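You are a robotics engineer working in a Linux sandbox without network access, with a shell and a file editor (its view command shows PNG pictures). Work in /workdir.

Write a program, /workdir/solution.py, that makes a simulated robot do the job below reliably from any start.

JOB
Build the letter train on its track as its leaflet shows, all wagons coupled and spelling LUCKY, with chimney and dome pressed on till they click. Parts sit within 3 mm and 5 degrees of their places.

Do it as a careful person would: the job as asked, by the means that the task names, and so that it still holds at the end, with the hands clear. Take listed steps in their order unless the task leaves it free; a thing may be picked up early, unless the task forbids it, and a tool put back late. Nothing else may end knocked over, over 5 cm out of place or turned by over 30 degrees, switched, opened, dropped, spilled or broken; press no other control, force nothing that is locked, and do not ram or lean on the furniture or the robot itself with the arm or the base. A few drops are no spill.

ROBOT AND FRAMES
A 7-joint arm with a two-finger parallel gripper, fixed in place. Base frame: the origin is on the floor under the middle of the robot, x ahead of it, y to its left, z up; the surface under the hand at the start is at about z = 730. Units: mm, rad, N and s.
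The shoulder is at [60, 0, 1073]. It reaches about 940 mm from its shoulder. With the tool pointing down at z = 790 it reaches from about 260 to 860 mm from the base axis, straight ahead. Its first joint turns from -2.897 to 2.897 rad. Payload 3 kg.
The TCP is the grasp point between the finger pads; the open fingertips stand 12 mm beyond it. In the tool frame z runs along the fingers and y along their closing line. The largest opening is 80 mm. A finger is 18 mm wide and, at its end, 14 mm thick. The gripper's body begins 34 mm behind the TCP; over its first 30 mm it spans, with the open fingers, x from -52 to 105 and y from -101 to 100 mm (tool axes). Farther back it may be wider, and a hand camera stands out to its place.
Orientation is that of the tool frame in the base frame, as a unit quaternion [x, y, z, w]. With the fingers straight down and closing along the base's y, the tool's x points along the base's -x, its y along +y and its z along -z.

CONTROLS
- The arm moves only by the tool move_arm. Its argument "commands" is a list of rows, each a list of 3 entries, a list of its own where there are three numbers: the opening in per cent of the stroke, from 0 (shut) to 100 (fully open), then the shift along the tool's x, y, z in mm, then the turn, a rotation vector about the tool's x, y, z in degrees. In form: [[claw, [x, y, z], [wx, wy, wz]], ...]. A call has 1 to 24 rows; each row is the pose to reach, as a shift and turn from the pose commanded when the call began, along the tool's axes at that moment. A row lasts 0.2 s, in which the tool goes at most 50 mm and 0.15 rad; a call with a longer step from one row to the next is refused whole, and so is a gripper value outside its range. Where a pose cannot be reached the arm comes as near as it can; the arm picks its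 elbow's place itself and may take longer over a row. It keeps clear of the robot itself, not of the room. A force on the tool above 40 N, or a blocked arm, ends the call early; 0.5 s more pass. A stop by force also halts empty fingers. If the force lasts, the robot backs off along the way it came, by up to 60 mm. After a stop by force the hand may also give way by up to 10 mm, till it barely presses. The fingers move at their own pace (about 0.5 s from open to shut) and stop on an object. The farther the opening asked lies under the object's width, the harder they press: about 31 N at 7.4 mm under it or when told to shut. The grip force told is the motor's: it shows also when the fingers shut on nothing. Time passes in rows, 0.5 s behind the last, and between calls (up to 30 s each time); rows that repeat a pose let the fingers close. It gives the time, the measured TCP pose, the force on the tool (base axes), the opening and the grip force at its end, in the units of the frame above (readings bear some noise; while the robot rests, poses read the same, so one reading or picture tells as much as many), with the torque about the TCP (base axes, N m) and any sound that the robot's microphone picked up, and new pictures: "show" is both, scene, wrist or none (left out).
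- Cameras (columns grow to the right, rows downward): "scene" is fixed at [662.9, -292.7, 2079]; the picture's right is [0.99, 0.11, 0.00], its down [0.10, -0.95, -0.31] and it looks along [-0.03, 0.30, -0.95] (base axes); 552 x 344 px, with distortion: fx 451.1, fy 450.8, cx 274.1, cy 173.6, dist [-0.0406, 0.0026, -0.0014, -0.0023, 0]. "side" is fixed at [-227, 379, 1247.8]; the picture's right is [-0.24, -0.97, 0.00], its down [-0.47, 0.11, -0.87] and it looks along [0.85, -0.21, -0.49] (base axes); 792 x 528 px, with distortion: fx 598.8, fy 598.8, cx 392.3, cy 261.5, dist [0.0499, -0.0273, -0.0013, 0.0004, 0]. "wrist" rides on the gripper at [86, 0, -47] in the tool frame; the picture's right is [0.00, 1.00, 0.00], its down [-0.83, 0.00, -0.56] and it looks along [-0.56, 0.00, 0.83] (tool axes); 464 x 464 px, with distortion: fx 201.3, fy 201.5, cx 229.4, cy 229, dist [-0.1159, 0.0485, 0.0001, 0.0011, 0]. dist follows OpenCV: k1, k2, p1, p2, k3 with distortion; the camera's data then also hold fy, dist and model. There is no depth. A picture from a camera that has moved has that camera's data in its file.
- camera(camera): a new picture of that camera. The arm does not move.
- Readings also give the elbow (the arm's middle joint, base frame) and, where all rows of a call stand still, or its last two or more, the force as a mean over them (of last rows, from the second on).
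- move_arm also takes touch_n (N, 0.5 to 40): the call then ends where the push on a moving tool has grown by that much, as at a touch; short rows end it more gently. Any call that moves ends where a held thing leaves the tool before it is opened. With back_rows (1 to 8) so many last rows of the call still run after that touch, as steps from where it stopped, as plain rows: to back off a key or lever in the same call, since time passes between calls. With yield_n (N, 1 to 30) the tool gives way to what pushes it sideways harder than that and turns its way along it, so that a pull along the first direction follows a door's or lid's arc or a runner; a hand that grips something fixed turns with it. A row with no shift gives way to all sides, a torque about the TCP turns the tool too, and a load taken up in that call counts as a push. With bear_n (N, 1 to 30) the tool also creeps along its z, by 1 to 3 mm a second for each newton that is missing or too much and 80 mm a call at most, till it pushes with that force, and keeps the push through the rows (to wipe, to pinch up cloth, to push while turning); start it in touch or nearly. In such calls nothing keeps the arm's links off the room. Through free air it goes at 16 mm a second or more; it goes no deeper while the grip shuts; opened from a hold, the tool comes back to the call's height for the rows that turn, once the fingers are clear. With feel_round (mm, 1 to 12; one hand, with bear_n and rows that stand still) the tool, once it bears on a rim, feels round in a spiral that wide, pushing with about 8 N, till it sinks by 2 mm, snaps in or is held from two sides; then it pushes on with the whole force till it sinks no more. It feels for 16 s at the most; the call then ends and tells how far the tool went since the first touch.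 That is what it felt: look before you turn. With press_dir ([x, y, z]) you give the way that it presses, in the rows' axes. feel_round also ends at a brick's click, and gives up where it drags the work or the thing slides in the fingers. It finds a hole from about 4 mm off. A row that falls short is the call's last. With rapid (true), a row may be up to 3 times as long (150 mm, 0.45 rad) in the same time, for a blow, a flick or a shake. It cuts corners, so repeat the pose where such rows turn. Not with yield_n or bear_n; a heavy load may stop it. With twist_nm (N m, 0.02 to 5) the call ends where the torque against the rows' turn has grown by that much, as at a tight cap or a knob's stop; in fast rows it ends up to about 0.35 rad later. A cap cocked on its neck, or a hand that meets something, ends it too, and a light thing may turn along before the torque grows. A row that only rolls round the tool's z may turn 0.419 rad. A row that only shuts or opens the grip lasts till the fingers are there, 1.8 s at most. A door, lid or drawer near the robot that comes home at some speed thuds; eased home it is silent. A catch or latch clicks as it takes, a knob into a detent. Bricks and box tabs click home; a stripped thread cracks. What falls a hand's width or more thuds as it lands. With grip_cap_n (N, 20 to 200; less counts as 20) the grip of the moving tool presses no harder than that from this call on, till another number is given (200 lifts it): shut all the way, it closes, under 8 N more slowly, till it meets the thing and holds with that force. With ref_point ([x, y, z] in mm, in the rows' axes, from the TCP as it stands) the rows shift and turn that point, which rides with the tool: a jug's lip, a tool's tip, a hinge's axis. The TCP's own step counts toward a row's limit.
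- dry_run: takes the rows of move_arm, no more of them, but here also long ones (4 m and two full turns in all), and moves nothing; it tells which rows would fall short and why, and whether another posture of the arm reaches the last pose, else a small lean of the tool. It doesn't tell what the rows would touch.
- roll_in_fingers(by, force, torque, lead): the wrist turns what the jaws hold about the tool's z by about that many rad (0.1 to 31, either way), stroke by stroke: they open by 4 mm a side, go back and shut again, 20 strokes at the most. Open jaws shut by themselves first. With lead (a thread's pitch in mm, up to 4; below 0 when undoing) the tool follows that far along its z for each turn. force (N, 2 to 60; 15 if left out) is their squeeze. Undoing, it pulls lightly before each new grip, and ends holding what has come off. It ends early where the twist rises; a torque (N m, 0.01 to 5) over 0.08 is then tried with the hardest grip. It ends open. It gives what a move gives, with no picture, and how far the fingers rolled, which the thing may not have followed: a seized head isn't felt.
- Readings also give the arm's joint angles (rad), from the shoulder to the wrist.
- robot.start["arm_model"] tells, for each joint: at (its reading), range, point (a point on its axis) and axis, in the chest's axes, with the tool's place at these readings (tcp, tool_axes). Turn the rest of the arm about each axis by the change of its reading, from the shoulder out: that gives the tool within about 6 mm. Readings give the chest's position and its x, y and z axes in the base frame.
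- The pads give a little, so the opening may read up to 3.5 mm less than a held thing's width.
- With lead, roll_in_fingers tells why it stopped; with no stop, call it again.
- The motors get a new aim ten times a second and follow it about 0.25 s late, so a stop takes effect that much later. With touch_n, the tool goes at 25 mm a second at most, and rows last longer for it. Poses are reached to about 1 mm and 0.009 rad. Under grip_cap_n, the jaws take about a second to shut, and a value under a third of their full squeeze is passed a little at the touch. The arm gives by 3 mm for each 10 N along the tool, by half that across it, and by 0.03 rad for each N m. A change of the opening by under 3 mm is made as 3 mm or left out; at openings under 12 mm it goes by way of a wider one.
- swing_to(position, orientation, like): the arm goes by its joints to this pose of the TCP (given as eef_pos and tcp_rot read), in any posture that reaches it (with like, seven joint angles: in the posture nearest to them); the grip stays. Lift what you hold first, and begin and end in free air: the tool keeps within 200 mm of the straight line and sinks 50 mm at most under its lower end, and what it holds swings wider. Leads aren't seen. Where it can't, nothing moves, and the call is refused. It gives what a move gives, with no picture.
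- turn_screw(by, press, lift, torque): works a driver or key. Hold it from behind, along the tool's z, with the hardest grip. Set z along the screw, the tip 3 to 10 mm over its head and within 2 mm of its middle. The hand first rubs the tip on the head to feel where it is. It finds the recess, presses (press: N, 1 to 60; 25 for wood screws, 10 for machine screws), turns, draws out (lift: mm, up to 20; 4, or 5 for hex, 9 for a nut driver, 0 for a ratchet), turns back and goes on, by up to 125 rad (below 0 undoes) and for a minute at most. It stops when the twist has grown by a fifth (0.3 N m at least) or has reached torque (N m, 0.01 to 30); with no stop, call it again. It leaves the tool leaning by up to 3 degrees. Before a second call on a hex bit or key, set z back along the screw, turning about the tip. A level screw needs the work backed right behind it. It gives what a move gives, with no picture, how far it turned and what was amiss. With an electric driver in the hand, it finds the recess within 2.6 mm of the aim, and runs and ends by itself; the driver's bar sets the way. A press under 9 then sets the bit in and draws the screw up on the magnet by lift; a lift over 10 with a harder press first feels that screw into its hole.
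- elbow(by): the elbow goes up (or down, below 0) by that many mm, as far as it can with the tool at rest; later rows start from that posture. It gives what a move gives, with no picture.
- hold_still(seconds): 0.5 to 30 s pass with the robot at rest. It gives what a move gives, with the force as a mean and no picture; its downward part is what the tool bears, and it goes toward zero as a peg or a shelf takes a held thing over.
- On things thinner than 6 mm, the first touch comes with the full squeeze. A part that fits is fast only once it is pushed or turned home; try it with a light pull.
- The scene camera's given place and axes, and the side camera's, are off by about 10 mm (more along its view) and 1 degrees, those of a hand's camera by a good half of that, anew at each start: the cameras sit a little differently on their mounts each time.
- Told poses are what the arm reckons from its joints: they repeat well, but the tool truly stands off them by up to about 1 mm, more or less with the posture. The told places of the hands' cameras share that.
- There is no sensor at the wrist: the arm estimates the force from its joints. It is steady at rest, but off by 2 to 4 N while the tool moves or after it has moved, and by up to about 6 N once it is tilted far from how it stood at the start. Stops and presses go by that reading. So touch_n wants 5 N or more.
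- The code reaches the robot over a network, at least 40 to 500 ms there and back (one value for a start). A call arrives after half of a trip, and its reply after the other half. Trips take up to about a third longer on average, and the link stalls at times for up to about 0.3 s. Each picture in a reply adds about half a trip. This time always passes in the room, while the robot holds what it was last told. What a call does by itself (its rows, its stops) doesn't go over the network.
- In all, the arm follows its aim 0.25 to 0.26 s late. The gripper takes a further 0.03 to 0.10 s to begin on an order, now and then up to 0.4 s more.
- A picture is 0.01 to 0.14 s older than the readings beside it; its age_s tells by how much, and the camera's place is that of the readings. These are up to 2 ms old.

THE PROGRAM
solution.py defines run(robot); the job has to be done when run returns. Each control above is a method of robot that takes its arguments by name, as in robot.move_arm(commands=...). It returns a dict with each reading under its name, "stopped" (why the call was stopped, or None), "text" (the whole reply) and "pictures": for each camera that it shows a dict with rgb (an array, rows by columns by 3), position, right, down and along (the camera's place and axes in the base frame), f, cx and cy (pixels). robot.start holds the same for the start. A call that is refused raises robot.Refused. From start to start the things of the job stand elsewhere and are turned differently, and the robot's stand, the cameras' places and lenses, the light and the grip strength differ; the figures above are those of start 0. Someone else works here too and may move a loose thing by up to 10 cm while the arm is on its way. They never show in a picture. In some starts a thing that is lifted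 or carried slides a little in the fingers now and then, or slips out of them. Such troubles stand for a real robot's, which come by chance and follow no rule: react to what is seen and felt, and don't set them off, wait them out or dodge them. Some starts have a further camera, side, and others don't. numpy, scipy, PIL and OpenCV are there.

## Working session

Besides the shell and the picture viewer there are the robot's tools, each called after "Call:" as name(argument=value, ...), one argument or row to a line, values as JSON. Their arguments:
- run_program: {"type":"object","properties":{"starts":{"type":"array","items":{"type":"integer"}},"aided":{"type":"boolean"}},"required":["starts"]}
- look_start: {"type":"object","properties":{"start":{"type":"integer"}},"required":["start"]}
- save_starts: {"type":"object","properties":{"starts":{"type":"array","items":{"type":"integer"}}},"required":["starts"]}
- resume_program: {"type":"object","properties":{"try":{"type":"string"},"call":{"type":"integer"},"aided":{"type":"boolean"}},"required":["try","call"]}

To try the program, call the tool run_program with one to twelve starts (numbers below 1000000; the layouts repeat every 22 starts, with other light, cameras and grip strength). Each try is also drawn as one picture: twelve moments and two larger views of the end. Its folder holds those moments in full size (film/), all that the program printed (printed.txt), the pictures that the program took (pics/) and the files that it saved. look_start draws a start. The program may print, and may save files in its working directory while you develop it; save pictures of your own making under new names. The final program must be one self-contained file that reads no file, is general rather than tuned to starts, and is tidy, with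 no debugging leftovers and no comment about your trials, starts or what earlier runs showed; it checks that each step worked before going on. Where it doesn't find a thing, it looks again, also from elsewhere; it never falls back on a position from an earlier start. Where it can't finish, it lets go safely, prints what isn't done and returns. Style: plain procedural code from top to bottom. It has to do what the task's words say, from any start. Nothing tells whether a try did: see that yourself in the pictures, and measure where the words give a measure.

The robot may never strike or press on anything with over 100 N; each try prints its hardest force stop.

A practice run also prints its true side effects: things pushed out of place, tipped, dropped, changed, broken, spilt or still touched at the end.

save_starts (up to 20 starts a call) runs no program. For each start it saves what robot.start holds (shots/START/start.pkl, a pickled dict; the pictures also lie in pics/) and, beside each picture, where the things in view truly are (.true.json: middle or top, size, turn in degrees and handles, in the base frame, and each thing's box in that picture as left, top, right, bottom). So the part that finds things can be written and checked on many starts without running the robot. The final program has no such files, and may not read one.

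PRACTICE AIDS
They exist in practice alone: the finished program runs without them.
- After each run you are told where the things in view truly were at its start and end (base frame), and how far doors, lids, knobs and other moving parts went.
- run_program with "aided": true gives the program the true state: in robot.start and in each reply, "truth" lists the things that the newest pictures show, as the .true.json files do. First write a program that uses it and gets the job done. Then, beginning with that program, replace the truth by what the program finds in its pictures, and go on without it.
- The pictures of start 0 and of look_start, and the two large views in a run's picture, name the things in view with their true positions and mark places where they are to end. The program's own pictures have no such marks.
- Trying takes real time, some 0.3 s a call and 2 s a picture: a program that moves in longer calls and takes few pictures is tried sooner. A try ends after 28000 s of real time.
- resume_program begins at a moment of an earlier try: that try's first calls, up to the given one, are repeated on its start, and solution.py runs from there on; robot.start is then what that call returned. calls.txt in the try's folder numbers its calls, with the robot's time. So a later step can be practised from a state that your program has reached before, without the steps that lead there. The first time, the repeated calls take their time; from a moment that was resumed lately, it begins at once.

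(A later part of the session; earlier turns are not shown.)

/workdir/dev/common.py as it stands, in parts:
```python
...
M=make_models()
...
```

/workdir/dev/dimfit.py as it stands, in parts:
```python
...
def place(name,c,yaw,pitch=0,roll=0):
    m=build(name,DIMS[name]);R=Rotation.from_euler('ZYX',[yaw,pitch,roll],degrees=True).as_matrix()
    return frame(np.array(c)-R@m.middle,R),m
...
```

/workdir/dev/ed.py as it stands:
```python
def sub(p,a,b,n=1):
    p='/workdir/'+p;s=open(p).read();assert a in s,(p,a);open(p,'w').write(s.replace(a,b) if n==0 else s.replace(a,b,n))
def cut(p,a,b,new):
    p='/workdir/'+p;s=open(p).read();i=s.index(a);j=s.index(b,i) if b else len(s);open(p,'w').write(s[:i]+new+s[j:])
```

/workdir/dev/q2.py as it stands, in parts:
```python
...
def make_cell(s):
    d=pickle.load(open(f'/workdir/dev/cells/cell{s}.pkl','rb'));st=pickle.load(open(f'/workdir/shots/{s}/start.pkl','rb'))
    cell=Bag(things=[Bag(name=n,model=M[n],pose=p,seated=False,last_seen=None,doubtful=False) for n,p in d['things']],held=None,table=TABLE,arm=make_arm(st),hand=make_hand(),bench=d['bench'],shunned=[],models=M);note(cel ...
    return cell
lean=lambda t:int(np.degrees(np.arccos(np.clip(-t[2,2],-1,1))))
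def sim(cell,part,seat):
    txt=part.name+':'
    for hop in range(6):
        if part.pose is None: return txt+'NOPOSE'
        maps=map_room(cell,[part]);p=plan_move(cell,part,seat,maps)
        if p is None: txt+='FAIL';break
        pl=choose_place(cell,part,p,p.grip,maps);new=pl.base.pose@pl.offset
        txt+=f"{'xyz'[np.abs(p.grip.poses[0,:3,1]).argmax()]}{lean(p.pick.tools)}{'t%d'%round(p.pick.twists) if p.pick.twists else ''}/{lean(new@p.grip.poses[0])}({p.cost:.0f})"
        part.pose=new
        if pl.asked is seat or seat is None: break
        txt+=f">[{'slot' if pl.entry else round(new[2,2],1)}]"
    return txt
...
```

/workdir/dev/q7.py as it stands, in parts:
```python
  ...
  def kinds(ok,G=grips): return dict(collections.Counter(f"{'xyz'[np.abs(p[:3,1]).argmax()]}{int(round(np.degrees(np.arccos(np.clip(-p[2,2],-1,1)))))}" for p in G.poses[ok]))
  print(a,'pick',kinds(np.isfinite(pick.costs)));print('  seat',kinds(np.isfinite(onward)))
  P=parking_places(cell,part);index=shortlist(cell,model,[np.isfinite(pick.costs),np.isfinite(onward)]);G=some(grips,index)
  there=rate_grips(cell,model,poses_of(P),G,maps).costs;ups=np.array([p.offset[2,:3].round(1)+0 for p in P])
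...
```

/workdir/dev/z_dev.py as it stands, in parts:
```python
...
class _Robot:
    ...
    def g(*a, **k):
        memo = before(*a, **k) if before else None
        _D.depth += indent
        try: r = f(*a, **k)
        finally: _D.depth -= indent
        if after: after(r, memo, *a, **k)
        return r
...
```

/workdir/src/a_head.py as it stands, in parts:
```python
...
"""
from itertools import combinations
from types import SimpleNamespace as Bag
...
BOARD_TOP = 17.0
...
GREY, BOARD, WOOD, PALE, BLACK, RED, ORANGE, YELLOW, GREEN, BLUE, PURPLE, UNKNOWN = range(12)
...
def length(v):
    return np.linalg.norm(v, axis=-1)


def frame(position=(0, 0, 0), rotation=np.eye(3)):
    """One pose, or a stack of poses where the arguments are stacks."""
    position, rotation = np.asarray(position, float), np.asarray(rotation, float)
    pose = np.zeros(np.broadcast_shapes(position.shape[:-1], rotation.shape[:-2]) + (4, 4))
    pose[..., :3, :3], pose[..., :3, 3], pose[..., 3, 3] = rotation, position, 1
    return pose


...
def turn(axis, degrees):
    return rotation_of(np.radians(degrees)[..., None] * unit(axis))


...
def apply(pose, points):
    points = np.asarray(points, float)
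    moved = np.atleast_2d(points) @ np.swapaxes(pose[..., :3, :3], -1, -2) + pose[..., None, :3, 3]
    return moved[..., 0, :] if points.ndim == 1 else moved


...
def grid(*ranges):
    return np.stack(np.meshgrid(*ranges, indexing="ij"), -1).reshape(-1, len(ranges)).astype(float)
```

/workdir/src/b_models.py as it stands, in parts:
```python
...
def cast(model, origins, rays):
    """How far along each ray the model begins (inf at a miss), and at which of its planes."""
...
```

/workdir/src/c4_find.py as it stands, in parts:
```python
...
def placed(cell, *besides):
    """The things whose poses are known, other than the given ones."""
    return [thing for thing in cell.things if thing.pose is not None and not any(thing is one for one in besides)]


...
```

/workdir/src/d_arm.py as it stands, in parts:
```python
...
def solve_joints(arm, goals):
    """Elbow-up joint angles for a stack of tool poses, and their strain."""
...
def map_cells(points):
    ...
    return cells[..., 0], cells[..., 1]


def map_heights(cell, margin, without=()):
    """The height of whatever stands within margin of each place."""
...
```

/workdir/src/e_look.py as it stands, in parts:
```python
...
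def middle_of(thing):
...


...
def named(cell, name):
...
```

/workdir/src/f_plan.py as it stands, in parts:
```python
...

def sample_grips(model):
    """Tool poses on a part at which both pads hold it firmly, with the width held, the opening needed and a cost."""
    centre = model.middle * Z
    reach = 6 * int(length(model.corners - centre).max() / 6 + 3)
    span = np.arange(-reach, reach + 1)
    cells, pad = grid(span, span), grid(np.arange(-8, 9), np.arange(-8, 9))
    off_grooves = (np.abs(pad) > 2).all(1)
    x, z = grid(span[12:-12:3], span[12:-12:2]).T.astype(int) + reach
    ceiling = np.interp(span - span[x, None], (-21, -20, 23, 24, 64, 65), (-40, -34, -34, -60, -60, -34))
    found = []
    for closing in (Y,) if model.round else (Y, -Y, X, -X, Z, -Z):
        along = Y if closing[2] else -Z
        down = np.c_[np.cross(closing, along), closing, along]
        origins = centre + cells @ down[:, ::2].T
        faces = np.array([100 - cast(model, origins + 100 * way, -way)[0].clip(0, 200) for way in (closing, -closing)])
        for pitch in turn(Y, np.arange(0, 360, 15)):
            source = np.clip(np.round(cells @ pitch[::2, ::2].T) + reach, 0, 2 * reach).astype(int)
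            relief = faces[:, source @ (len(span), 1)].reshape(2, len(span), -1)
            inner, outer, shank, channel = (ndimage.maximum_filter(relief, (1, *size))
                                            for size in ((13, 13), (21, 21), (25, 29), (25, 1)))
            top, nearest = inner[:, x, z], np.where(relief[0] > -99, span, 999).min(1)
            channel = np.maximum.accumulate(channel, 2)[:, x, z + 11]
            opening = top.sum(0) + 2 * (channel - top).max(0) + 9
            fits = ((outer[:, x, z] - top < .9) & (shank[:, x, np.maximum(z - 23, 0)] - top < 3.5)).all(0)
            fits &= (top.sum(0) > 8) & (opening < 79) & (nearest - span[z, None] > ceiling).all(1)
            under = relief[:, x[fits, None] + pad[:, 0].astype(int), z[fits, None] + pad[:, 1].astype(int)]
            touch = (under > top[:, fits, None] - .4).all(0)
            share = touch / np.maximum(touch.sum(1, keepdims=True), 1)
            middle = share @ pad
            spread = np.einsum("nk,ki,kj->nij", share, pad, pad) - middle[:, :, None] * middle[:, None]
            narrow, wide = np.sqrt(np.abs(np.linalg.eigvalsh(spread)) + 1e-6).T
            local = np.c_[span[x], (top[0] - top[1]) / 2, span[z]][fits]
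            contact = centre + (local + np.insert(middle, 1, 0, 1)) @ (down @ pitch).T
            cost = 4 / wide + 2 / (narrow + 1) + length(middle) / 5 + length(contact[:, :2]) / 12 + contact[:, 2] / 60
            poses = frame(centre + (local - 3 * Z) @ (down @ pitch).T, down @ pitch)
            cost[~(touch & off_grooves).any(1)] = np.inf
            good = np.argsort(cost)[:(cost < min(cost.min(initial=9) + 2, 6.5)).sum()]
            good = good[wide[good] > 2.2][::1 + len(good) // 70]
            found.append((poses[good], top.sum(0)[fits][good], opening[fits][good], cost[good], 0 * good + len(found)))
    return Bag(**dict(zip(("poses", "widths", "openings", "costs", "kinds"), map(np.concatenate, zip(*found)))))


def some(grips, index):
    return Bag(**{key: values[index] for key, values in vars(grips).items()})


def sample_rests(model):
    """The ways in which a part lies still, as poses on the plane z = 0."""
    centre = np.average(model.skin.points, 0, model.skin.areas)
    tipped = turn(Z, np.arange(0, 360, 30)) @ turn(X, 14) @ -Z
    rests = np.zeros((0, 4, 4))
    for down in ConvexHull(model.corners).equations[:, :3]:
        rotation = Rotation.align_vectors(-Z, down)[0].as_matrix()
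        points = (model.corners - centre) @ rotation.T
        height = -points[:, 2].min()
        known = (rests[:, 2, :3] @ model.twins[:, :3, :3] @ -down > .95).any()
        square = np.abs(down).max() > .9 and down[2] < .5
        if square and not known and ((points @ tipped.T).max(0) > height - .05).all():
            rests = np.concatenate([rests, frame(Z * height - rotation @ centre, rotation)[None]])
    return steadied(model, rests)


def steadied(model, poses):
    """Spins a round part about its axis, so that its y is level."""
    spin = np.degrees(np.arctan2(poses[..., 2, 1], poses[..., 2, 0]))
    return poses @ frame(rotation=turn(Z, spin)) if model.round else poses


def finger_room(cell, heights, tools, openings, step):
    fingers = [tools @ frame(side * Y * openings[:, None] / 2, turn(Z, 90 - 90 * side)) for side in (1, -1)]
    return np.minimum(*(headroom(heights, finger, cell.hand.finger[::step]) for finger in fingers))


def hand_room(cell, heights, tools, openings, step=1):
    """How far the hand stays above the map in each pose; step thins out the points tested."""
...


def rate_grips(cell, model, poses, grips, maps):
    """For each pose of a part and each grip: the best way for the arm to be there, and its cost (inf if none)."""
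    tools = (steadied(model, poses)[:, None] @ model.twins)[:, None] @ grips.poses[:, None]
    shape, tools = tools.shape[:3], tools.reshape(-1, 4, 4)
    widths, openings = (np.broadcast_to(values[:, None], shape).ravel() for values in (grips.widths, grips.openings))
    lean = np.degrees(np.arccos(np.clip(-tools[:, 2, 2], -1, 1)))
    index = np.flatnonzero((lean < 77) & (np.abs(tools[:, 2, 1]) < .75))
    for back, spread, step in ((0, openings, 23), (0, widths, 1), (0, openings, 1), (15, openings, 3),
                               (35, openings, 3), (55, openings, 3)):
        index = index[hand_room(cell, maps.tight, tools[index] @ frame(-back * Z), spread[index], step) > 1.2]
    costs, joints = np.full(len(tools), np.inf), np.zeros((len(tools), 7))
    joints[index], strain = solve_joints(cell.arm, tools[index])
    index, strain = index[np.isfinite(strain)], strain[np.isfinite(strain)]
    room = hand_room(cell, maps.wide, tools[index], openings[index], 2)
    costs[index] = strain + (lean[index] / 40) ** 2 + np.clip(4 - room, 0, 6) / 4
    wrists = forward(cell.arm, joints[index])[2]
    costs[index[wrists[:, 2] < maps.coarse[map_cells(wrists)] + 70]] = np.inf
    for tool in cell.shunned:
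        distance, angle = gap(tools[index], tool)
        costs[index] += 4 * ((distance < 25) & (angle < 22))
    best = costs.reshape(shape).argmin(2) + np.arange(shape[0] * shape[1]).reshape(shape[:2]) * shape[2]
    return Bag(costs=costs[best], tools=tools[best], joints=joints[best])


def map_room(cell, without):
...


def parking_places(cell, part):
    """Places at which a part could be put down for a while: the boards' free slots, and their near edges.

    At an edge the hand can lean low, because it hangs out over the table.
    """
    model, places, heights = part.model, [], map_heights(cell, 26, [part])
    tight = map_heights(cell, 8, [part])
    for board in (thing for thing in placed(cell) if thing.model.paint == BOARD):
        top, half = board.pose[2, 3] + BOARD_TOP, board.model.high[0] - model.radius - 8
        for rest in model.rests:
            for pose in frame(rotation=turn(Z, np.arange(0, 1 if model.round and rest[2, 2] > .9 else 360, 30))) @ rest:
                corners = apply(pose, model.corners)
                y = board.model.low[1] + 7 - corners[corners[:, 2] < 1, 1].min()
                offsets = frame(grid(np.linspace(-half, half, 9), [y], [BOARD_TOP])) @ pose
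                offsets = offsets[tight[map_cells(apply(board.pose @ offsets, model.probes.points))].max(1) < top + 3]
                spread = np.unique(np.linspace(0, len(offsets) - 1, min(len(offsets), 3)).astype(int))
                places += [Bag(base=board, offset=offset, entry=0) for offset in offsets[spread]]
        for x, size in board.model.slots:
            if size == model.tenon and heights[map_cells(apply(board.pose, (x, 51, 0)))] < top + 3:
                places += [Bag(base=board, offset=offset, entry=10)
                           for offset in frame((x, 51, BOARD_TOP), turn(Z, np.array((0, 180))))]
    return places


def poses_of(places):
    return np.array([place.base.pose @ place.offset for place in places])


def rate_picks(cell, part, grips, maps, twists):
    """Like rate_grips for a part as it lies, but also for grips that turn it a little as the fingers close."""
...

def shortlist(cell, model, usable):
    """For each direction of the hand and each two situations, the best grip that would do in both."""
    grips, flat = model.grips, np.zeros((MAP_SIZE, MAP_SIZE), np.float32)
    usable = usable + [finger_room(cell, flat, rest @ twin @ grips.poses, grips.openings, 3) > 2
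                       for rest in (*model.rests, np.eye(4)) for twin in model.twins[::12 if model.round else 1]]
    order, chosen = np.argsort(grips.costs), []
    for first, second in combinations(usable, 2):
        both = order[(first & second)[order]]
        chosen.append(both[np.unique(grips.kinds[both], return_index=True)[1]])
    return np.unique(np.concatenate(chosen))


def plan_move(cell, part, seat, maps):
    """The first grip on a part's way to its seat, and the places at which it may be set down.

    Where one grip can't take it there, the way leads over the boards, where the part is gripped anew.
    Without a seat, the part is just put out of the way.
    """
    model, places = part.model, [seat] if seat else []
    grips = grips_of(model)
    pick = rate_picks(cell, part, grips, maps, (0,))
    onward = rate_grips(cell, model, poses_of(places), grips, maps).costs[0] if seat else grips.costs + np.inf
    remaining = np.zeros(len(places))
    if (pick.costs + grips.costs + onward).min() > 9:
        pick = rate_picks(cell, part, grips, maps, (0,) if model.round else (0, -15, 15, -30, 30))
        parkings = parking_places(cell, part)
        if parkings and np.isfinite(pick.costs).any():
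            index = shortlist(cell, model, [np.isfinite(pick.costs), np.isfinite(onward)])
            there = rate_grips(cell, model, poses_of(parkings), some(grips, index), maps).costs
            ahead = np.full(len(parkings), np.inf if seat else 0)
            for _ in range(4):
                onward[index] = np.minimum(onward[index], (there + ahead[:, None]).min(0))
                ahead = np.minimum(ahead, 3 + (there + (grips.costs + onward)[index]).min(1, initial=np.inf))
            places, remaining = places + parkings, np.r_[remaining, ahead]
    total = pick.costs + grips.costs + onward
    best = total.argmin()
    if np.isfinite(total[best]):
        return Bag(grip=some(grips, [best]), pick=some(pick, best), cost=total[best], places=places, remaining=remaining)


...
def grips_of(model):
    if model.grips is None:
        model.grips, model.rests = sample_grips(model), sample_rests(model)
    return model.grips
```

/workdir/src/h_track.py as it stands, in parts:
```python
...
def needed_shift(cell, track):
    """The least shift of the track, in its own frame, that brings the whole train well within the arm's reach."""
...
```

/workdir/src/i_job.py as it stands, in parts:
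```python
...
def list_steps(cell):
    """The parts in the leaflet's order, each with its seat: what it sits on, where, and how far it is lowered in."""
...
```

```bash
cd /workdir; python - <<'EOF'
import sys;sys.path.insert(0,'dev')
from ed import *
cut('src/f_plan.py','def sample_grips','def some(','''def sample_grips(model):
    """Tool poses on a part at which both pads hold it, with the width held, the opening needed and a cost."""
    centre = model.middle * Z
    reach = 6 * int(length(model.corners - centre).max() / 6 + 3)
    span = np.arange(-reach, reach + 1)
    cells, pad = grid(span, span), grid(np.arange(-8, 9), np.arange(-8, 9))
    off_grooves = (np.abs(pad) > 2).all(1)
    x, z = grid(span[12:-12:1 if model.round else 2], span[12:-12:1 if model.round else 2]).T.astype(int) + reach
    ceiling = np.interp(span - span[x, None], (-21, -20, 23, 24, 64, 65), (-40, -34, -34, -60, -60, -34))
    found = []
    for closing in (Y, Z, -Z) if model.round else (Y, -Y, X, -X, Z, -Z):
        along = Y if closing[2] else -Z
        down = np.c_[np.cross(closing, along), closing, along]
        origins = centre + cells @ down[:, ::2].T
        faces = np.array([100 - cast(model, origins + 100 * way, -way)[0].clip(0, 200) for way in (closing, -closing)])
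        for pitch in turn(Y, np.arange(0, 1 if model.round and closing[2] else 360, 15)):
            source = np.clip(np.round(cells @ pitch[::2, ::2].T) + reach, 0, 2 * reach).astype(int)
            relief = faces[:, source @ (len(span), 1)].reshape(2, len(span), -1)
            inner, outer, shank, channel = (ndimage.maximum_filter(relief, (1, *size))
                                            for size in ((13, 13), (21, 21), (25, 29), (25, 1)))
            top, nearest = inner[:, x, z], np.where(relief[0] > -99, span, 999).min(1)
            channel = np.maximum.accumulate(channel, 2)[:, x, z + 11]
            opening = top.sum(0) + 2 * (channel - top).max(0) + 9
            fits = ((outer[:, x, z] - top < .9) & (shank[:, x, np.maximum(z - 23, 0)] - top < 3.5)).all(0)
            fits &= (top.sum(0) > 8) & (opening < 79) & (nearest - span[z, None] > ceiling).all(1)
            under = relief[:, x[fits, None] + pad[:, 0].astype(int), z[fits, None] + pad[:, 1].astype(int)]
            touch = (under > top[:, fits, None] - .4).all(0)
            share = touch / np.maximum(touch.sum(1, keepdims=True), 1)
            middle = share @ pad
            spread = np.einsum("nk,ki,kj->nij", share, pad, pad) - middle[:, :, None] * middle[:, None]
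            narrow, wide = np.sqrt(np.abs(np.linalg.eigvalsh(spread)) + 1e-6).T
            local = np.c_[span[x], (top[0] - top[1]) / 2, span[z]][fits]
            contact = centre + (local + np.insert(middle, 1, 0, 1)) @ (down @ pitch).T
            cost = 4 / wide + 2 / (narrow + 1) + length(middle) / 5 + length(contact[:, :2]) / 12 + contact[:, 2] / 60
            cost += 3 * (wide < 2.2) + np.where((touch & off_grooves).sum(1) > 2, 0, np.inf)
            poses = frame(centre + (local - 3 * Z) @ (down @ pitch).T, down @ pitch)
            good = choice_of_grips(model, poses, opening[fits], cost)
            found.append((poses[good], top.sum(0)[fits][good], opening[fits][good], cost[good], 0 * good + len(found)))
    return Bag(**dict(zip(("poses", "widths", "openings", "costs", "kinds"), map(np.concatenate, zip(*found)))))


def floor_room(model, poses, openings):
    """For each way in which a part can lie or stand: how far the fingertips of each grip stay above the floor."""
    floors = np.vstack([model.rests, model.tilts, [np.eye(4)]]) @ model.twins[::12 if model.round else 1, None]
    tools = floors.reshape(-1, 1, 4, 4) @ poses
    return tools[..., 2, 3] + 12 * tools[..., 2, 2] - 9 * np.abs(tools[..., 2, 0]) - (openings / 2 + 14) * np.abs(tools[..., 2, 1])


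def choice_of_grips(model, poses, openings, costs):
    """Of grips from one direction: a spread of the firm ones, and the firmest for each two ways that the part can lie."""
    order = np.argsort(costs)[:(costs < 10).sum()]
    firm = order[costs[order] < min(costs.min(initial=9) + 2, 6.5)]
    chosen = [firm[::1 + len(firm) // 50], order[::1 + len(order) // 15]]
    rooms = floor_room(model, poses[order], openings[order])
    for one, other in combinations([*(rooms > 2.2), *(rooms > 4)], 2):
        chosen.append(order[one & other][:1])
    return np.unique(np.concatenate(chosen))


''')
cut('src/f_plan.py','def steadied','def finger_room','''def sample_tilts(model):
    """Slanted poses from which a round part falls into one of its rests, and the number of that rest."""
    centre = np.average(model.skin.points, 0, model.skin.areas)
    tilts, rests = np.zeros((0, 4, 4)), []
    for number, rest in enumerate(model.rests if model.round else ()):
        for way in (Y,) if rest[2, 2] > .9 else (Y, -Y):
            rotations = turn(way, np.arange(0, 56)) @ rest[:3, :3]
            heights = -(rotations @ (model.corners - centre).T)[:, 2].min(1)
            safe = int(.55 * heights.argmax())
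            if safe > 10:
                tilts = np.vstack([tilts, [frame(Z * heights[safe] - rotations[safe] @ centre, rotations[safe])]])
                rests.append(number)
    return tilts, rests


def steadied(model, poses):
    """Spins a round part about its axis, so that its y is level."""
    spin = np.degrees(np.arctan2(poses[..., 2, 1], poses[..., 2, 0]))
    return poses @ frame(rotation=turn(Z, spin)) if model.round else poses


''')
cut('src/f_plan.py','def parking_places','def poses_of','''def parking_places(cell, part):
    """Places at which a part could be put down for a while: the boards' free slots, and their near edges.

    At an edge the hand can lean low, because it hangs out over the table. Each place names the one it settles in.
    """
    model, places = part.model, []
    tight, wide = map_heights(cell, 8, [part]), map_heights(cell, 26, [part])
    for board in (thing for thing in placed(cell) if thing.model.paint == BOARD):
        top, half = board.pose[2, 3] + BOARD_TOP, board.model.high[0] - model.radius - 8
        for (number, rest), heading in product(enumerate(model.rests), frame(rotation=turn(Z, np.arange(0, 360, 30)))):
            poses = heading @ np.vstack([[rest], model.tilts[np.equal(model.tilted, number)]])
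            corners = apply(poses[0], model.corners)
            y = board.model.low[1] + 7 + 5 * model.round - corners[corners[:, 2] < 1, 1].min()
            spots = frame(grid(np.linspace(-half, half, 9), [y], [BOARD_TOP]))
            spots = spots[tight[map_cells(apply(board.pose @ spots @ poses[0], model.probes.points))].max(1) < top + 3]
            for spot in spots[np.unique(np.linspace(0, len(spots) - 1, min(len(spots), 3 - model.round)).astype(int))]:
                places += [Bag(base=board, offset=offset, entry=0, settles=len(places)) for offset in spot @ poses]
        for (x, size), heading in product(board.model.slots, (0, 180)):
            if size == model.tenon and wide[map_cells(apply(board.pose, (x, 51, 0)))] < top + 3:
                places.append(Bag(base=board, offset=frame((x, 51, BOARD_TOP), turn(Z, heading)), entry=10, settles=len(places)))
    return places


''')
cut('src/f_plan.py','def shortlist','def plan_move','''def shortlist(model, usable):
    """For each direction of the hand and each two situations, the best grip that would do in both."""
    grips = model.grips
    order, chosen = np.argsort(grips.costs), []
    for first, second in combinations([*usable, *(floor_room(model, grips.poses, grips.openings) > 2.2)], 2):
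        both = order[(first & second)[order]]
        chosen.append(both[np.unique(grips.kinds[both], return_index=True)[1]])
    return np.unique(np.concatenate(chosen))


''')
sub('src/f_plan.py','shortlist(cell, model, [','shortlist(model, [')
sub('src/f_plan.py','''                ahead = np.minimum(ahead, 3 + (there + (grips.costs + onward)[index]).min(1, initial=np.inf))
''','''                ahead = np.minimum(ahead, 3 + (there + (grips.costs + onward)[index]).min(1, initial=np.inf)[settles])
''')
sub('src/f_plan.py','''            ahead = np.full(len(parkings), np.inf if seat else 0)
''','''            ahead, settles = np.full(len(parkings), np.inf if seat else 0), [place.settles for place in parkings]
''')
sub('src/f_plan.py','''        model.grips, model.rests = sample_grips(model), sample_rests(model)
''','''        model.rests = sample_rests(model)
        model.tilts, model.tilted = sample_tilts(model)
        model.grips = sample_grips(model)
''')
sub('src/a_head.py','import combinations','import combinations, product')
EOF
cd dev; sed -i 's/shortlist(cell,model/shortlist(model/' q7.py; python - <<'EOF'
from common import *
for n in ('chimney','dome','C','K','wagon'):
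    t=time.time();g=grips_of(M[n]);print(n,len(g.costs),round(time.time()-t,1),M[n].tilts[:,2,:3].round(2).tolist(),M[n].tilted)
EOF
python q7.py 12:dome 2:chimney 5:chimney 19:C
```

```text
chimney 1710 0.4 [[0.23, 0.03, 0.97], [0.92, 0.07, -0.4], [0.81, -0.07, 0.59]] [0, 1, 1]
dome 2219 0.4 [[0.44, 0.06, 0.9], [0.91, 0.16, 0.38], [0.87, -0.19, -0.46]] [0, 1, 1]
C 7077 1.3 [] []
K 6112 1.1 [] []
wagon 5718 1.3 [] []
12:dome pick {'y75': 76, 'y60': 22, 'z90': 12}
  seat {'y0': 68, 'y15': 90, 'y30': 37, 'y45': 6}
  rest [0. 0. 1.] 48 {'y0': 16, 'y15': 20, 'y30': 11, 'y45': 6, 'y60': 5} 
      &pick {} &seat {'y0': 16, 'y15': 18, 'y30': 5, 'y45': 2}
  rest [0.4 0.1 0.9] 48 {'y0': 21, 'y15': 31, 'y30': 29, 'y45': 32, 'y60': 20, 'y75': 7, 'y90': 4} 
      &pick {'y75': 4, 'y60': 5} &seat {'y0': 21, 'y15': 27, 'y30': 10, 'y45': 3}
  rest [ 0.9 -0.2 -0.5] 48 {'y90': 12, 'y105': 18, 'y120': 23, 'y135': 16, 'y150': 8, 'y165': 2, 'y180': 1, 'y75': 2, 'y60': 6} 
      &pick {'y75': 2, 'y60': 5} &seat {}
  rest [0.9 0.2 0.4] 48 {'y45': 32, 'y60': 29, 'y75': 20, 'y90': 21, 'y105': 9, 'y120': 8, 'y30': 9, 'y15': 9} 
      &pick {'y75': 14, 'y60': 9} &seat {'y45': 2, 'y15': 6}
  rest [1. 0. 0.] 48 {'y60': 19, 'y75': 16, 'y90': 20, 'y105': 18, 'y120': 17, 'y135': 7, 'y150': 4, 'y45': 10, 'y30': 9, 'z90': 5} 
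      &pick {'y75': 14, 'y60': 9, 'z90': 4} &seat {}
2:chimney pick {'y60': 12, 'y75': 8, 'y90': 10, 'y105': 5, 'y120': 1, 'y45': 10}
  seat {'y0': 43, 'y15': 64, 'y30': 40, 'y45': 36, 'y60': 29, 'y75': 37}
  rest [0. 0. 1.] 48 {'y0': 7, 'y15': 8, 'y30': 4, 'y45': 3, 'y60': 3, 'y75': 1} 
      &pick {'y60': 2, 'y75': 1} &seat {'y0': 7, 'y15': 8, 'y30': 4, 'y45': 3, 'y60': 3, 'y75': 1}
  rest [0.2 0.  1. ] 48 {'y0': 7, 'y15': 20, 'y30': 10, 'y45': 10, 'y60': 5, 'y75': 6} 
      &pick {'y60': 2, 'y75': 3, 'y45': 2} &seat {'y0': 7, 'y15': 20, 'y30': 10, 'y45': 9, 'y60': 5, 'y75': 6}
  rest [ 0.8 -0.1  0.6] 48 {'y0': 7, 'y15': 9, 'y30': 10, 'y45': 13, 'y60': 13, 'y75': 14, 'y90': 6, 'y105': 6, 'y120': 1} 
      &pick {'y60': 4, 'y75': 3, 'y90': 2, 'y105': 2, 'y120': 1, 'y45': 2} &seat {'y0': 7, 'y15': 9, 'y30': 8, 'y45': 8, 'y60': 10, 'y75': 10}
  rest [ 0.9  0.1 -0.4] 48 {'y90': 12, 'y105': 10, 'y120': 5, 'y135': 6, 'y150': 7, 'y165': 3, 'y180': 1, 'y75': 6, 'y60': 7, 'y45': 3} 
      &pick {'y90': 2, 'y105': 2, 'y120': 1, 'y60': 2} &seat {'y75': 1, 'y60': 3}
  rest [1.  0.  0.1] 48 {'y60': 9, 'y75': 14, 'y90': 8, 'y105': 8, 'y120': 2, 'y135': 1, 'y45': 4, 'y30': 4, 'z90': 2} 
      &pick {'y60': 4, 'y75': 3, 'y90': 2, 'y105': 2, 'y120': 1, 'y45': 2} &seat {'y60': 7, 'y75': 10, 'y45': 2, 'y30': 3}
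5:chimney pick {'y150': 72, 'y165': 120, 'y180': 60, 'y135': 49, 'y120': 3}
  seat {'y0': 43, 'y15': 64, 'y30': 40, 'y45': 36, 'y60': 28, 'y75': 37}
  rest [0. 0. 1.] 48 {'y0': 7, 'y15': 8, 'y30': 4, 'y45': 3, 'y60': 3, 'y75': 1} 
      &pick {} &seat {'y0': 7, 'y15': 8, 'y30': 4, 'y45': 3, 'y60': 3, 'y75': 1}
  rest [0.2 0.  1. ] 48 {'y0': 7, 'y15': 20, 'y30': 10, 'y45': 10, 'y60': 5, 'y75': 6} 
      &pick {} &seat {'y0': 7, 'y15': 20, 'y30': 10, 'y45': 9, 'y60': 5, 'y75': 6}
  rest [ 0.8 -0.1  0.6] 48 {'y0': 7, 'y15': 9, 'y30': 10, 'y45': 13, 'y60': 12, 'y75': 14, 'y90': 5, 'y105': 4} 
      &pick {} &seat {'y0': 7, 'y15': 9, 'y30': 8, 'y45': 8, 'y60': 9, 'y75': 10}
  rest [ 0.9  0.1 -0.4] 48 {'y90': 12, 'y105': 8, 'y120': 5, 'y135': 6, 'y150': 9, 'y165': 3, 'y180': 1, 'y75': 6, 'y60': 6, 'y45': 3} 
      &pick {'y150': 4, 'y165': 3, 'y180': 1, 'y135': 3, 'y120': 1} &seat {'y75': 1, 'y60': 2}
  rest [1.  0.  0.1] 48 {'y60': 8, 'y75': 14, 'y90': 8, 'y105': 6, 'y120': 1, 'y135': 1, 'y45': 4, 'y30': 4, 'z90': 2} 
      &pick {} &seat {'y60': 6, 'y75': 10, 'y45': 2, 'y30': 3}
19:C pick {'x120': 14, 'x135': 1, 'x105': 20, 'x90': 14, 'x75': 5, 'z90': 65}
  seat {'y0': 114, 'y15': 207, 'y30': 116, 'y45': 53, 'y60': 34, 'y75': 23, 'x0': 56, 'x15': 113, 'x30': 112, 'x45': 18}
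  rest [-1.  0.  0.] 72 {'y120': 4, 'y105': 4, 'y90': 4, 'y75': 4, 'y60': 4, 'y45': 1, 'y30': 1, 'y135': 2, 'y150': 1, 'z90': 34} 
      &pick {} &seat {}
  rest [0. 0. 1.] 6 {'y0': 2, 'y15': 4, 'y30': 4, 'y45': 5, 'y60': 2, 'y75': 2, 'x0': 10, 'x15': 12, 'x30': 15, 'x45': 6, 'x60': 4, 'x75': 2} 
      &pick {} &seat {'y0': 2, 'y15': 4, 'y30': 3, 'y45': 2, 'y60': 1, 'y75': 1, 'x0': 6, 'x15': 10, 'x30': 12, 'x45': 3}
  rest [ 0.1 -1.  -0.1] 72 {'x60': 4, 'x75': 4, 'x90': 5, 'x105': 5, 'x120': 7, 'x135': 2, 'x150': 2, 'x45': 2, 'x30': 2, 'z90': 18} 
      &pick {'x120': 4, 'x135': 1, 'x105': 3, 'x90': 3, 'x75': 1, 'z90': 9} &seat {}
  rest [ 0.1  1.  -0.1] 72 {'x120': 6, 'x105': 4, 'x90': 4, 'x75': 4, 'x60': 4, 'x45': 2, 'x30': 3, 'x135': 2, 'x150': 2, 'z90': 17} 
      &pick {} &seat {'x30': 1}
  rest [ 1.   0.  -0.1] 72 {'y60': 4, 'y75': 4, 'y90': 4, 'y105': 4, 'y120': 4, 'y135': 2, 'y150': 1, 'y165': 1, 'y45': 2, 'y30': 1, 'z90': 37} 
      &pick {} &seat {'y60': 1, 'y75': 1, 'y45': 1, 'y30': 1}
```

```bash
cd /workdir; python - <<'EOF'
import sys;sys.path.insert(0,'dev')
from ed import *
sub('src/f_plan.py','''    for down in ConvexHull(model.corners).equations[:, :3]:
''','''    faces = ConvexHull(model.corners - centre).equations
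    for down in faces[np.argsort(-faces[:, 3]), :3]:
''')
EOF
cd dev; python - <<'EOF'
from common import *
for n in M:
    if not M[n].flat: print(n,sample_rests(M[n])[:,2].round(2).tolist())
EOF
export OMP_NUM_THREADS=1 OPENBLAS_NUM_THREADS=1; (python q2.py 2 5 7 10 11 12 chimney dome C roof wagon > /tmp/qa.txt 2>&1 &) ; timeout 560 python q2.py 13 14 18 19 20 21 chimney dome C K wagon > /tmp/qb.txt 2>&1; sleep 10; cat /tmp/qa.txt /tmp/qb.txt
```

```text
chassis [[0.0, 0.0, 1.0, -0.01], [0.0, 1.0, -0.0, 22.77], [-0.0, -1.0, -0.0, 22.77], [1.0, 0.0, 0.0, 50.9]]
wagon [[0.0, 0.0, 1.0, -0.01], [0.0, 1.0, -0.0, 22.77], [-0.0, -1.0, -0.0, 22.77]]
boiler [[0.0, 0.93, 0.36, 9.95], [-0.0, -0.93, 0.36, 9.95], [0.0, 0.0, 1.0, 10.0], [-1.0, 0.0, 0.0, 30.0], [1.0, 0.0, 0.0, 32.6]]
cab [[-1.0, 0.0, 0.0, 17.85], [-0.0, -1.0, 0.0, 18.85], [0.0, 0.0, 1.0, 10.0]]
roof [[0.0, 0.0, 1.0, 8.0], [-1.0, 0.0, 0.0, 20.9], [-0.0, -1.0, 0.0, 23.9]]
chimney [[0.99, 0.0, 0.11, 7.28], [0.0, 0.0, 1.0, 0.02]]
dome [[0.0, 0.0, 1.0, 0.02], [1.0, -0.0, -0.0, 8.48]]
L [[0.0, 1.0, -0.04, 9.19], [-0.0, -1.0, -0.04, 9.19], [0.99, 0.0, -0.13, 23.39]]
U [[-0.0, -1.0, -0.04, 9.19], [1.0, 0.0, -0.06, 23.24]]
C [[0.0, 1.0, -0.04, 9.19], [-0.0, -1.0, -0.04, 9.19], [1.0, 0.0, -0.1, 23.33], [-1.0, 0.0, -0.08, 23.29]]
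K [[0.0, 1.0, -0.04, 9.19], [-0.0, -1.0, -0.04, 9.19], [1.0, 0.0, -0.09, 23.31], [-1.0, 0.0, -0.07, 23.25]]
Y [[-0.0, -1.0, -0.04, 9.19], [-1.0, 0.0, -0.02, 23.11]]
2 58 s chimney:y36/45(12) dome:y2/0(3) C:x2/2(21)>[-0.0]x32/60(14)>[slot]y0/0(2)
5 73 s shift[-100.    0.] chimney:y30/38(16)>[-0.4]y39/75(11) dome:y0/0(3)
7 10 s wagon:y29/30(13)>[1.0]y14/15(4) chimney:y14/30(5) dome:y1/0(3)
10 16 s chimney:y22/59(7) dome:y0/0(4) C:x13/12(17)>[-0.0]x32/60(9)
11 48 s shift[-180.    0.] wagon:FAIL roof:y11t30/14(11) chimney:z6/6(15)>[0.1]y23/60(7) dome:y0/0(3)
12 36 s chimney:y7/75(8) dome:y30/33(12)>[0.9]y11/15(4)
13 126 s shift[-140.    0.] aside Y:x1/32(6) aside chimney:y14/53(4) wagon:y44/45(16)>[1.0]y15/14(3) chimney:y6/6(12)>[-0.4]y39/74(11) dome:y0/0(3)
14 41 s wagon:y26t15/29(8) chimney:y39/45(13) dome:y1/0(4)
18 185 s chimney:y21/60(7) dome:y18/14(22)>[-0.5]y0/0(18)>[-0.5]y0/0(17)>[-0.5]y0/0(17)>[-0.5]y0/0(17)>[-0.5]y0/0(17)>[-0.5]
19 45 s chimney:y22/59(6) dome:y15/11(17)>[0.9]y11/14(3) C:x2/2(19)>[-0.0]x32/59(13)>[slot]y0/0(2)
20 28 s chimney:y21/60(8) dome:y17/11(17)>[0.9]y3/30(4)
21 41 s chimney:y22/60(7) dome:y47/15(11) K:x3/60(15)>[slot]y0/0(2)
```

```bash
cd /workdir; python - <<'EOF'
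import sys;sys.path.insert(0,'dev')
from ed import *
sub('src/f_plan.py','''def rate_grips(cell, model, poses, grips, maps):
    """For each pose of a part and each grip: the best way for the arm to be there, and its cost (inf if none)."""
    tools = (steadied(model, poses)[:, None] @ model.twins)[:, None] @ grips.poses[:, None]
''','''def rate_grips(cell, model, poses, grips, maps, rough=False):
    """For each pose of a part and each grip: the best way for the arm to be there, and its cost (inf if none)."""
    twins = model.twins[::6 if rough and model.round else 1]
    tools = (steadied(model, poses)[:, None] @ twins)[:, None] @ grips.poses[:, None]
''')
sub('src/f_plan.py','some(grips, index), maps).costs','some(grips, index), maps, rough=True).costs')
sub('dev/q2.py','''        part.pose=new
''','''        part.pose=new if pl.asked is seat else poses_of([p.places[pl.asked.settles+(seat is not None)]])[0]
''')
EOF
cd dev; cat > q8.py <<'EOF'
from q2 import *
cell=make_cell(11);part=named(cell,'wagon')[4];track=cell.things[0];track.pose=track.pose@frame(needed_shift(cell,track))
for p,seat in list_steps(cell):
    if p is part: break
    p.pose=seat.base.pose@seat.offset
maps=map_room(cell,[part]);g=grips_of(part.model)
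for tw in range(-60,61,15):
    w=rate_picks(cell,part,g,maps,(tw,));ok=np.isfinite(w.costs)
    print(tw,ok.sum(),[(lean(w.tools[i]),g.poses[i,:3,1].round().tolist(),g.poses[i,:3,3].round().tolist(),round(w.costs[i]+g.costs[i],1)) for i in np.argsort(w.costs+g.costs)[:min(ok.sum(),2)]])
    middle=middle_of(part);pose=frame(middle,turn(Z,tw))@frame(-middle)@part.pose;T=pose@g.poses;ln=np.degrees(np.arccos(-T[:,2,2]));k=(ln<77)&(abs(T[:,2,1])<.75);T=T[k]
    ik=np.isfinite(solve_joints(cell.arm,T)[1]);r=hand_room(cell,maps.tight,T,g.openings[k]);print('    ik',ik.sum(),'best room',r[ik].max(initial=-99).round(1),'lean',ln[k][ik].min(initial=99).round())
EOF
python q8.py
```

```text
-60 0 []
    ik 170 best room -4.5 lean 29.0
-45 0 []
    ik 145 best room -4.9 lean 29.0
-30 0 []
    ik 176 best room -9.7 lean 29.0
-15 0 []
    ik 15 best room -7.6 lean 44.0
0 0 []
    ik 0 best room -99.0 lean 99.0
15 0 []
    ik 81 best room -58.2 lean 62.0
30 0 []
    ik 124 best room -43.2 lean 50.0
45 0 []
    ik 64 best room -9.6 lean 40.0
60 0 []
    ik 177 best room -9.2 lean 40.0
```

```bash
cd /workdir/dev; python rv.py 11:all 13:all; cp /tmp/v.png /tmp/v1.png; grep -A17 -E "^(== )?11\b" /tmp/tr.txt | head -20
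```

```text
(no output)
```

View /tmp/v1.png

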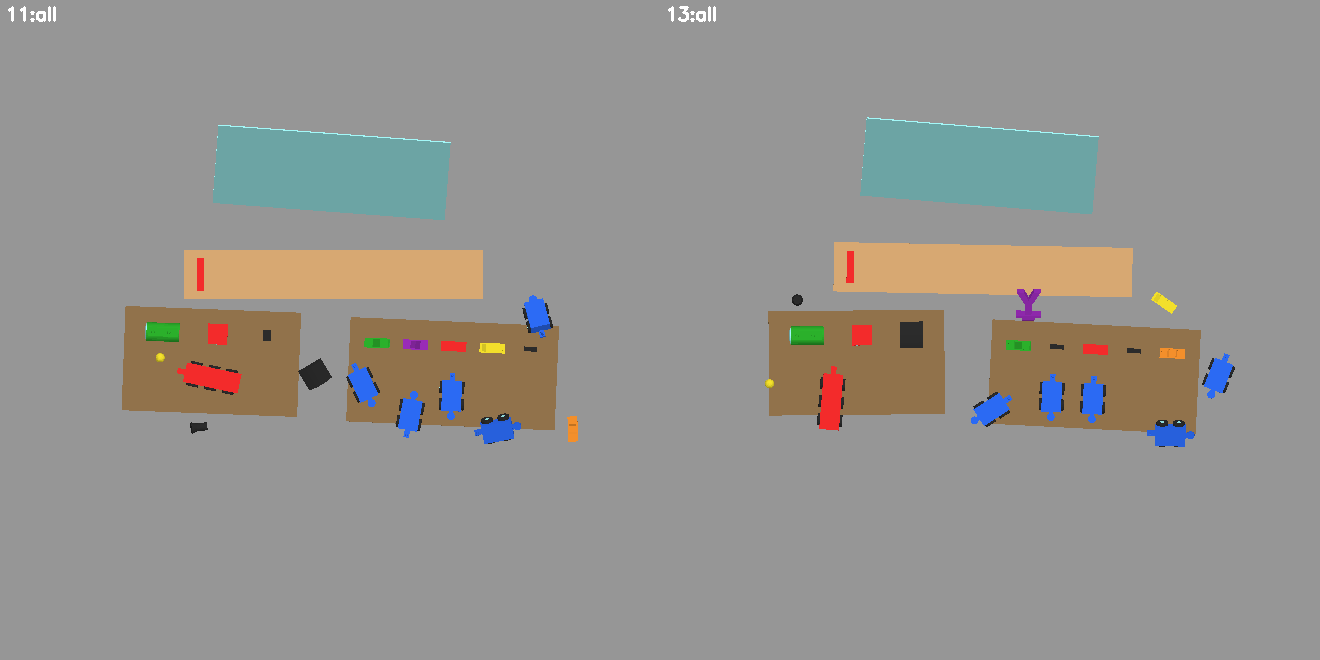

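```bash
cd /workdir/dev; sed -i 's/^maps=map_room(cell,\[part\])/maps=map_room(cell,[part]+named(cell,"C")+named(cell,"L"))/' q8.py; python q8.py
```

```text
-60 19 [(29, [0.0, 1.0, 0.0], [28.0, 0.0, 16.0], np.float64(16.1)), (44, [0.0, 1.0, 0.0], [20.0, 0.0, 19.0], np.float64(16.4))]
    ik 170 best room 16.0 lean 29.0
-45 2 [(29, [0.0, 1.0, 0.0], [28.0, 0.0, 16.0], np.float64(14.9)), (29, [0.0, 1.0, 0.0], [33.0, 0.0, 19.0], np.float64(16.4))]
    ik 145 best room 11.4 lean 29.0
-30 2 [(44, [0.0, 1.0, 0.0], [29.0, 0.0, 18.0], np.float64(14.3)), (44, [0.0, 1.0, 0.0], [43.0, 0.0, 19.0], np.float64(16.3))]
    ik 176 best room 15.1 lean 29.0
-15 1 [(44, [0.0, 1.0, 0.0], [43.0, 0.0, 19.0], np.float64(15.0))]
    ik 15 best room 15.1 lean 44.0
0 0 []
    ik 0 best room -99.0 lean 99.0
15 0 []
    ik 81 best room -19.5 lean 62.0
30 0 []
    ik 124 best room -3.9 lean 50.0
45 0 []
    ik 64 best room -1.7 lean 40.0
60 0 []
    ik 177 best room -9.2 lean 40.0
```

```bash
cd /workdir; cat dev/sm.sh dev/lg.sh; dev/lg.sh runs/014_start0 '== L' 75 | cut -c1-170
```

```text
#!/bin/bash
# summary of runs: per step, number of picks, lowering pecks, losses, final misfit
for d in /workdir/runs/$1*; do python - "$d" <<'P'
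import sys,re
d=sys.argv[1];t=open(d+'/log.txt').read()
out=[]
for blk in re.split(r'\n(?=== \w+ #)',t)[1:]:
    name=blk.split()[1];picks=len(re.findall(r'^ *pick #',blk,re.M));lose=re.findall(r'LOSE (\w+)',blk);sd=blk.count('set_down_anywhere')
    pecks=sum(len(re.findall(r'settle',b.split(' ->')[0]))-1 for b in blk.split('lower #')[1:] if 'settle' in b.split(' ->')[0])
    m=re.search(r'== done \[(.*?)\]',blk);e=[float(x) for x in m.group(1).split()] if m else None
    s=name+('' if picks==1 else f' {picks}picks')+(f' {pecks}pecks' if pecks else '')+(f' {sd}setdown' if sd else '')+(f' lost:{",".join(lose)}' if lose else '')
    s+=' FAIL' if e is None else (f' x{e[0]:.1f}' if name in('chassis','wagon') else '')+(f' !{e}' if max(map(abs,e[1:]))>1.3 else '')
    out.append(s)
print(d.split('/')[-1],'|',' | '.join(out),'|',t.strip().split('\n')[-1],'EXC' if 'Traceback' in t else '')
P
done
#!/bin/bash
# lg.sh RUN 'from-pattern' NLINES [exclude-regex]
sed -n "/$2/,\$p" /workdir/runs/$1/log.txt | grep -v "w[0-9.]*  joints allow a turn about the tool's z of$" | sed "s/ | joints allow.*//; s/ joints allow.*//; s/stopped in row \([0-9]*\): the force on the tool changed.*/TOUCH/" | grep -v "${4:-zzzz}" | cut -c1-140 | head -$3sed: can't read /workdir/runs/runs/014_start0/log.txt: No such file or directory
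```

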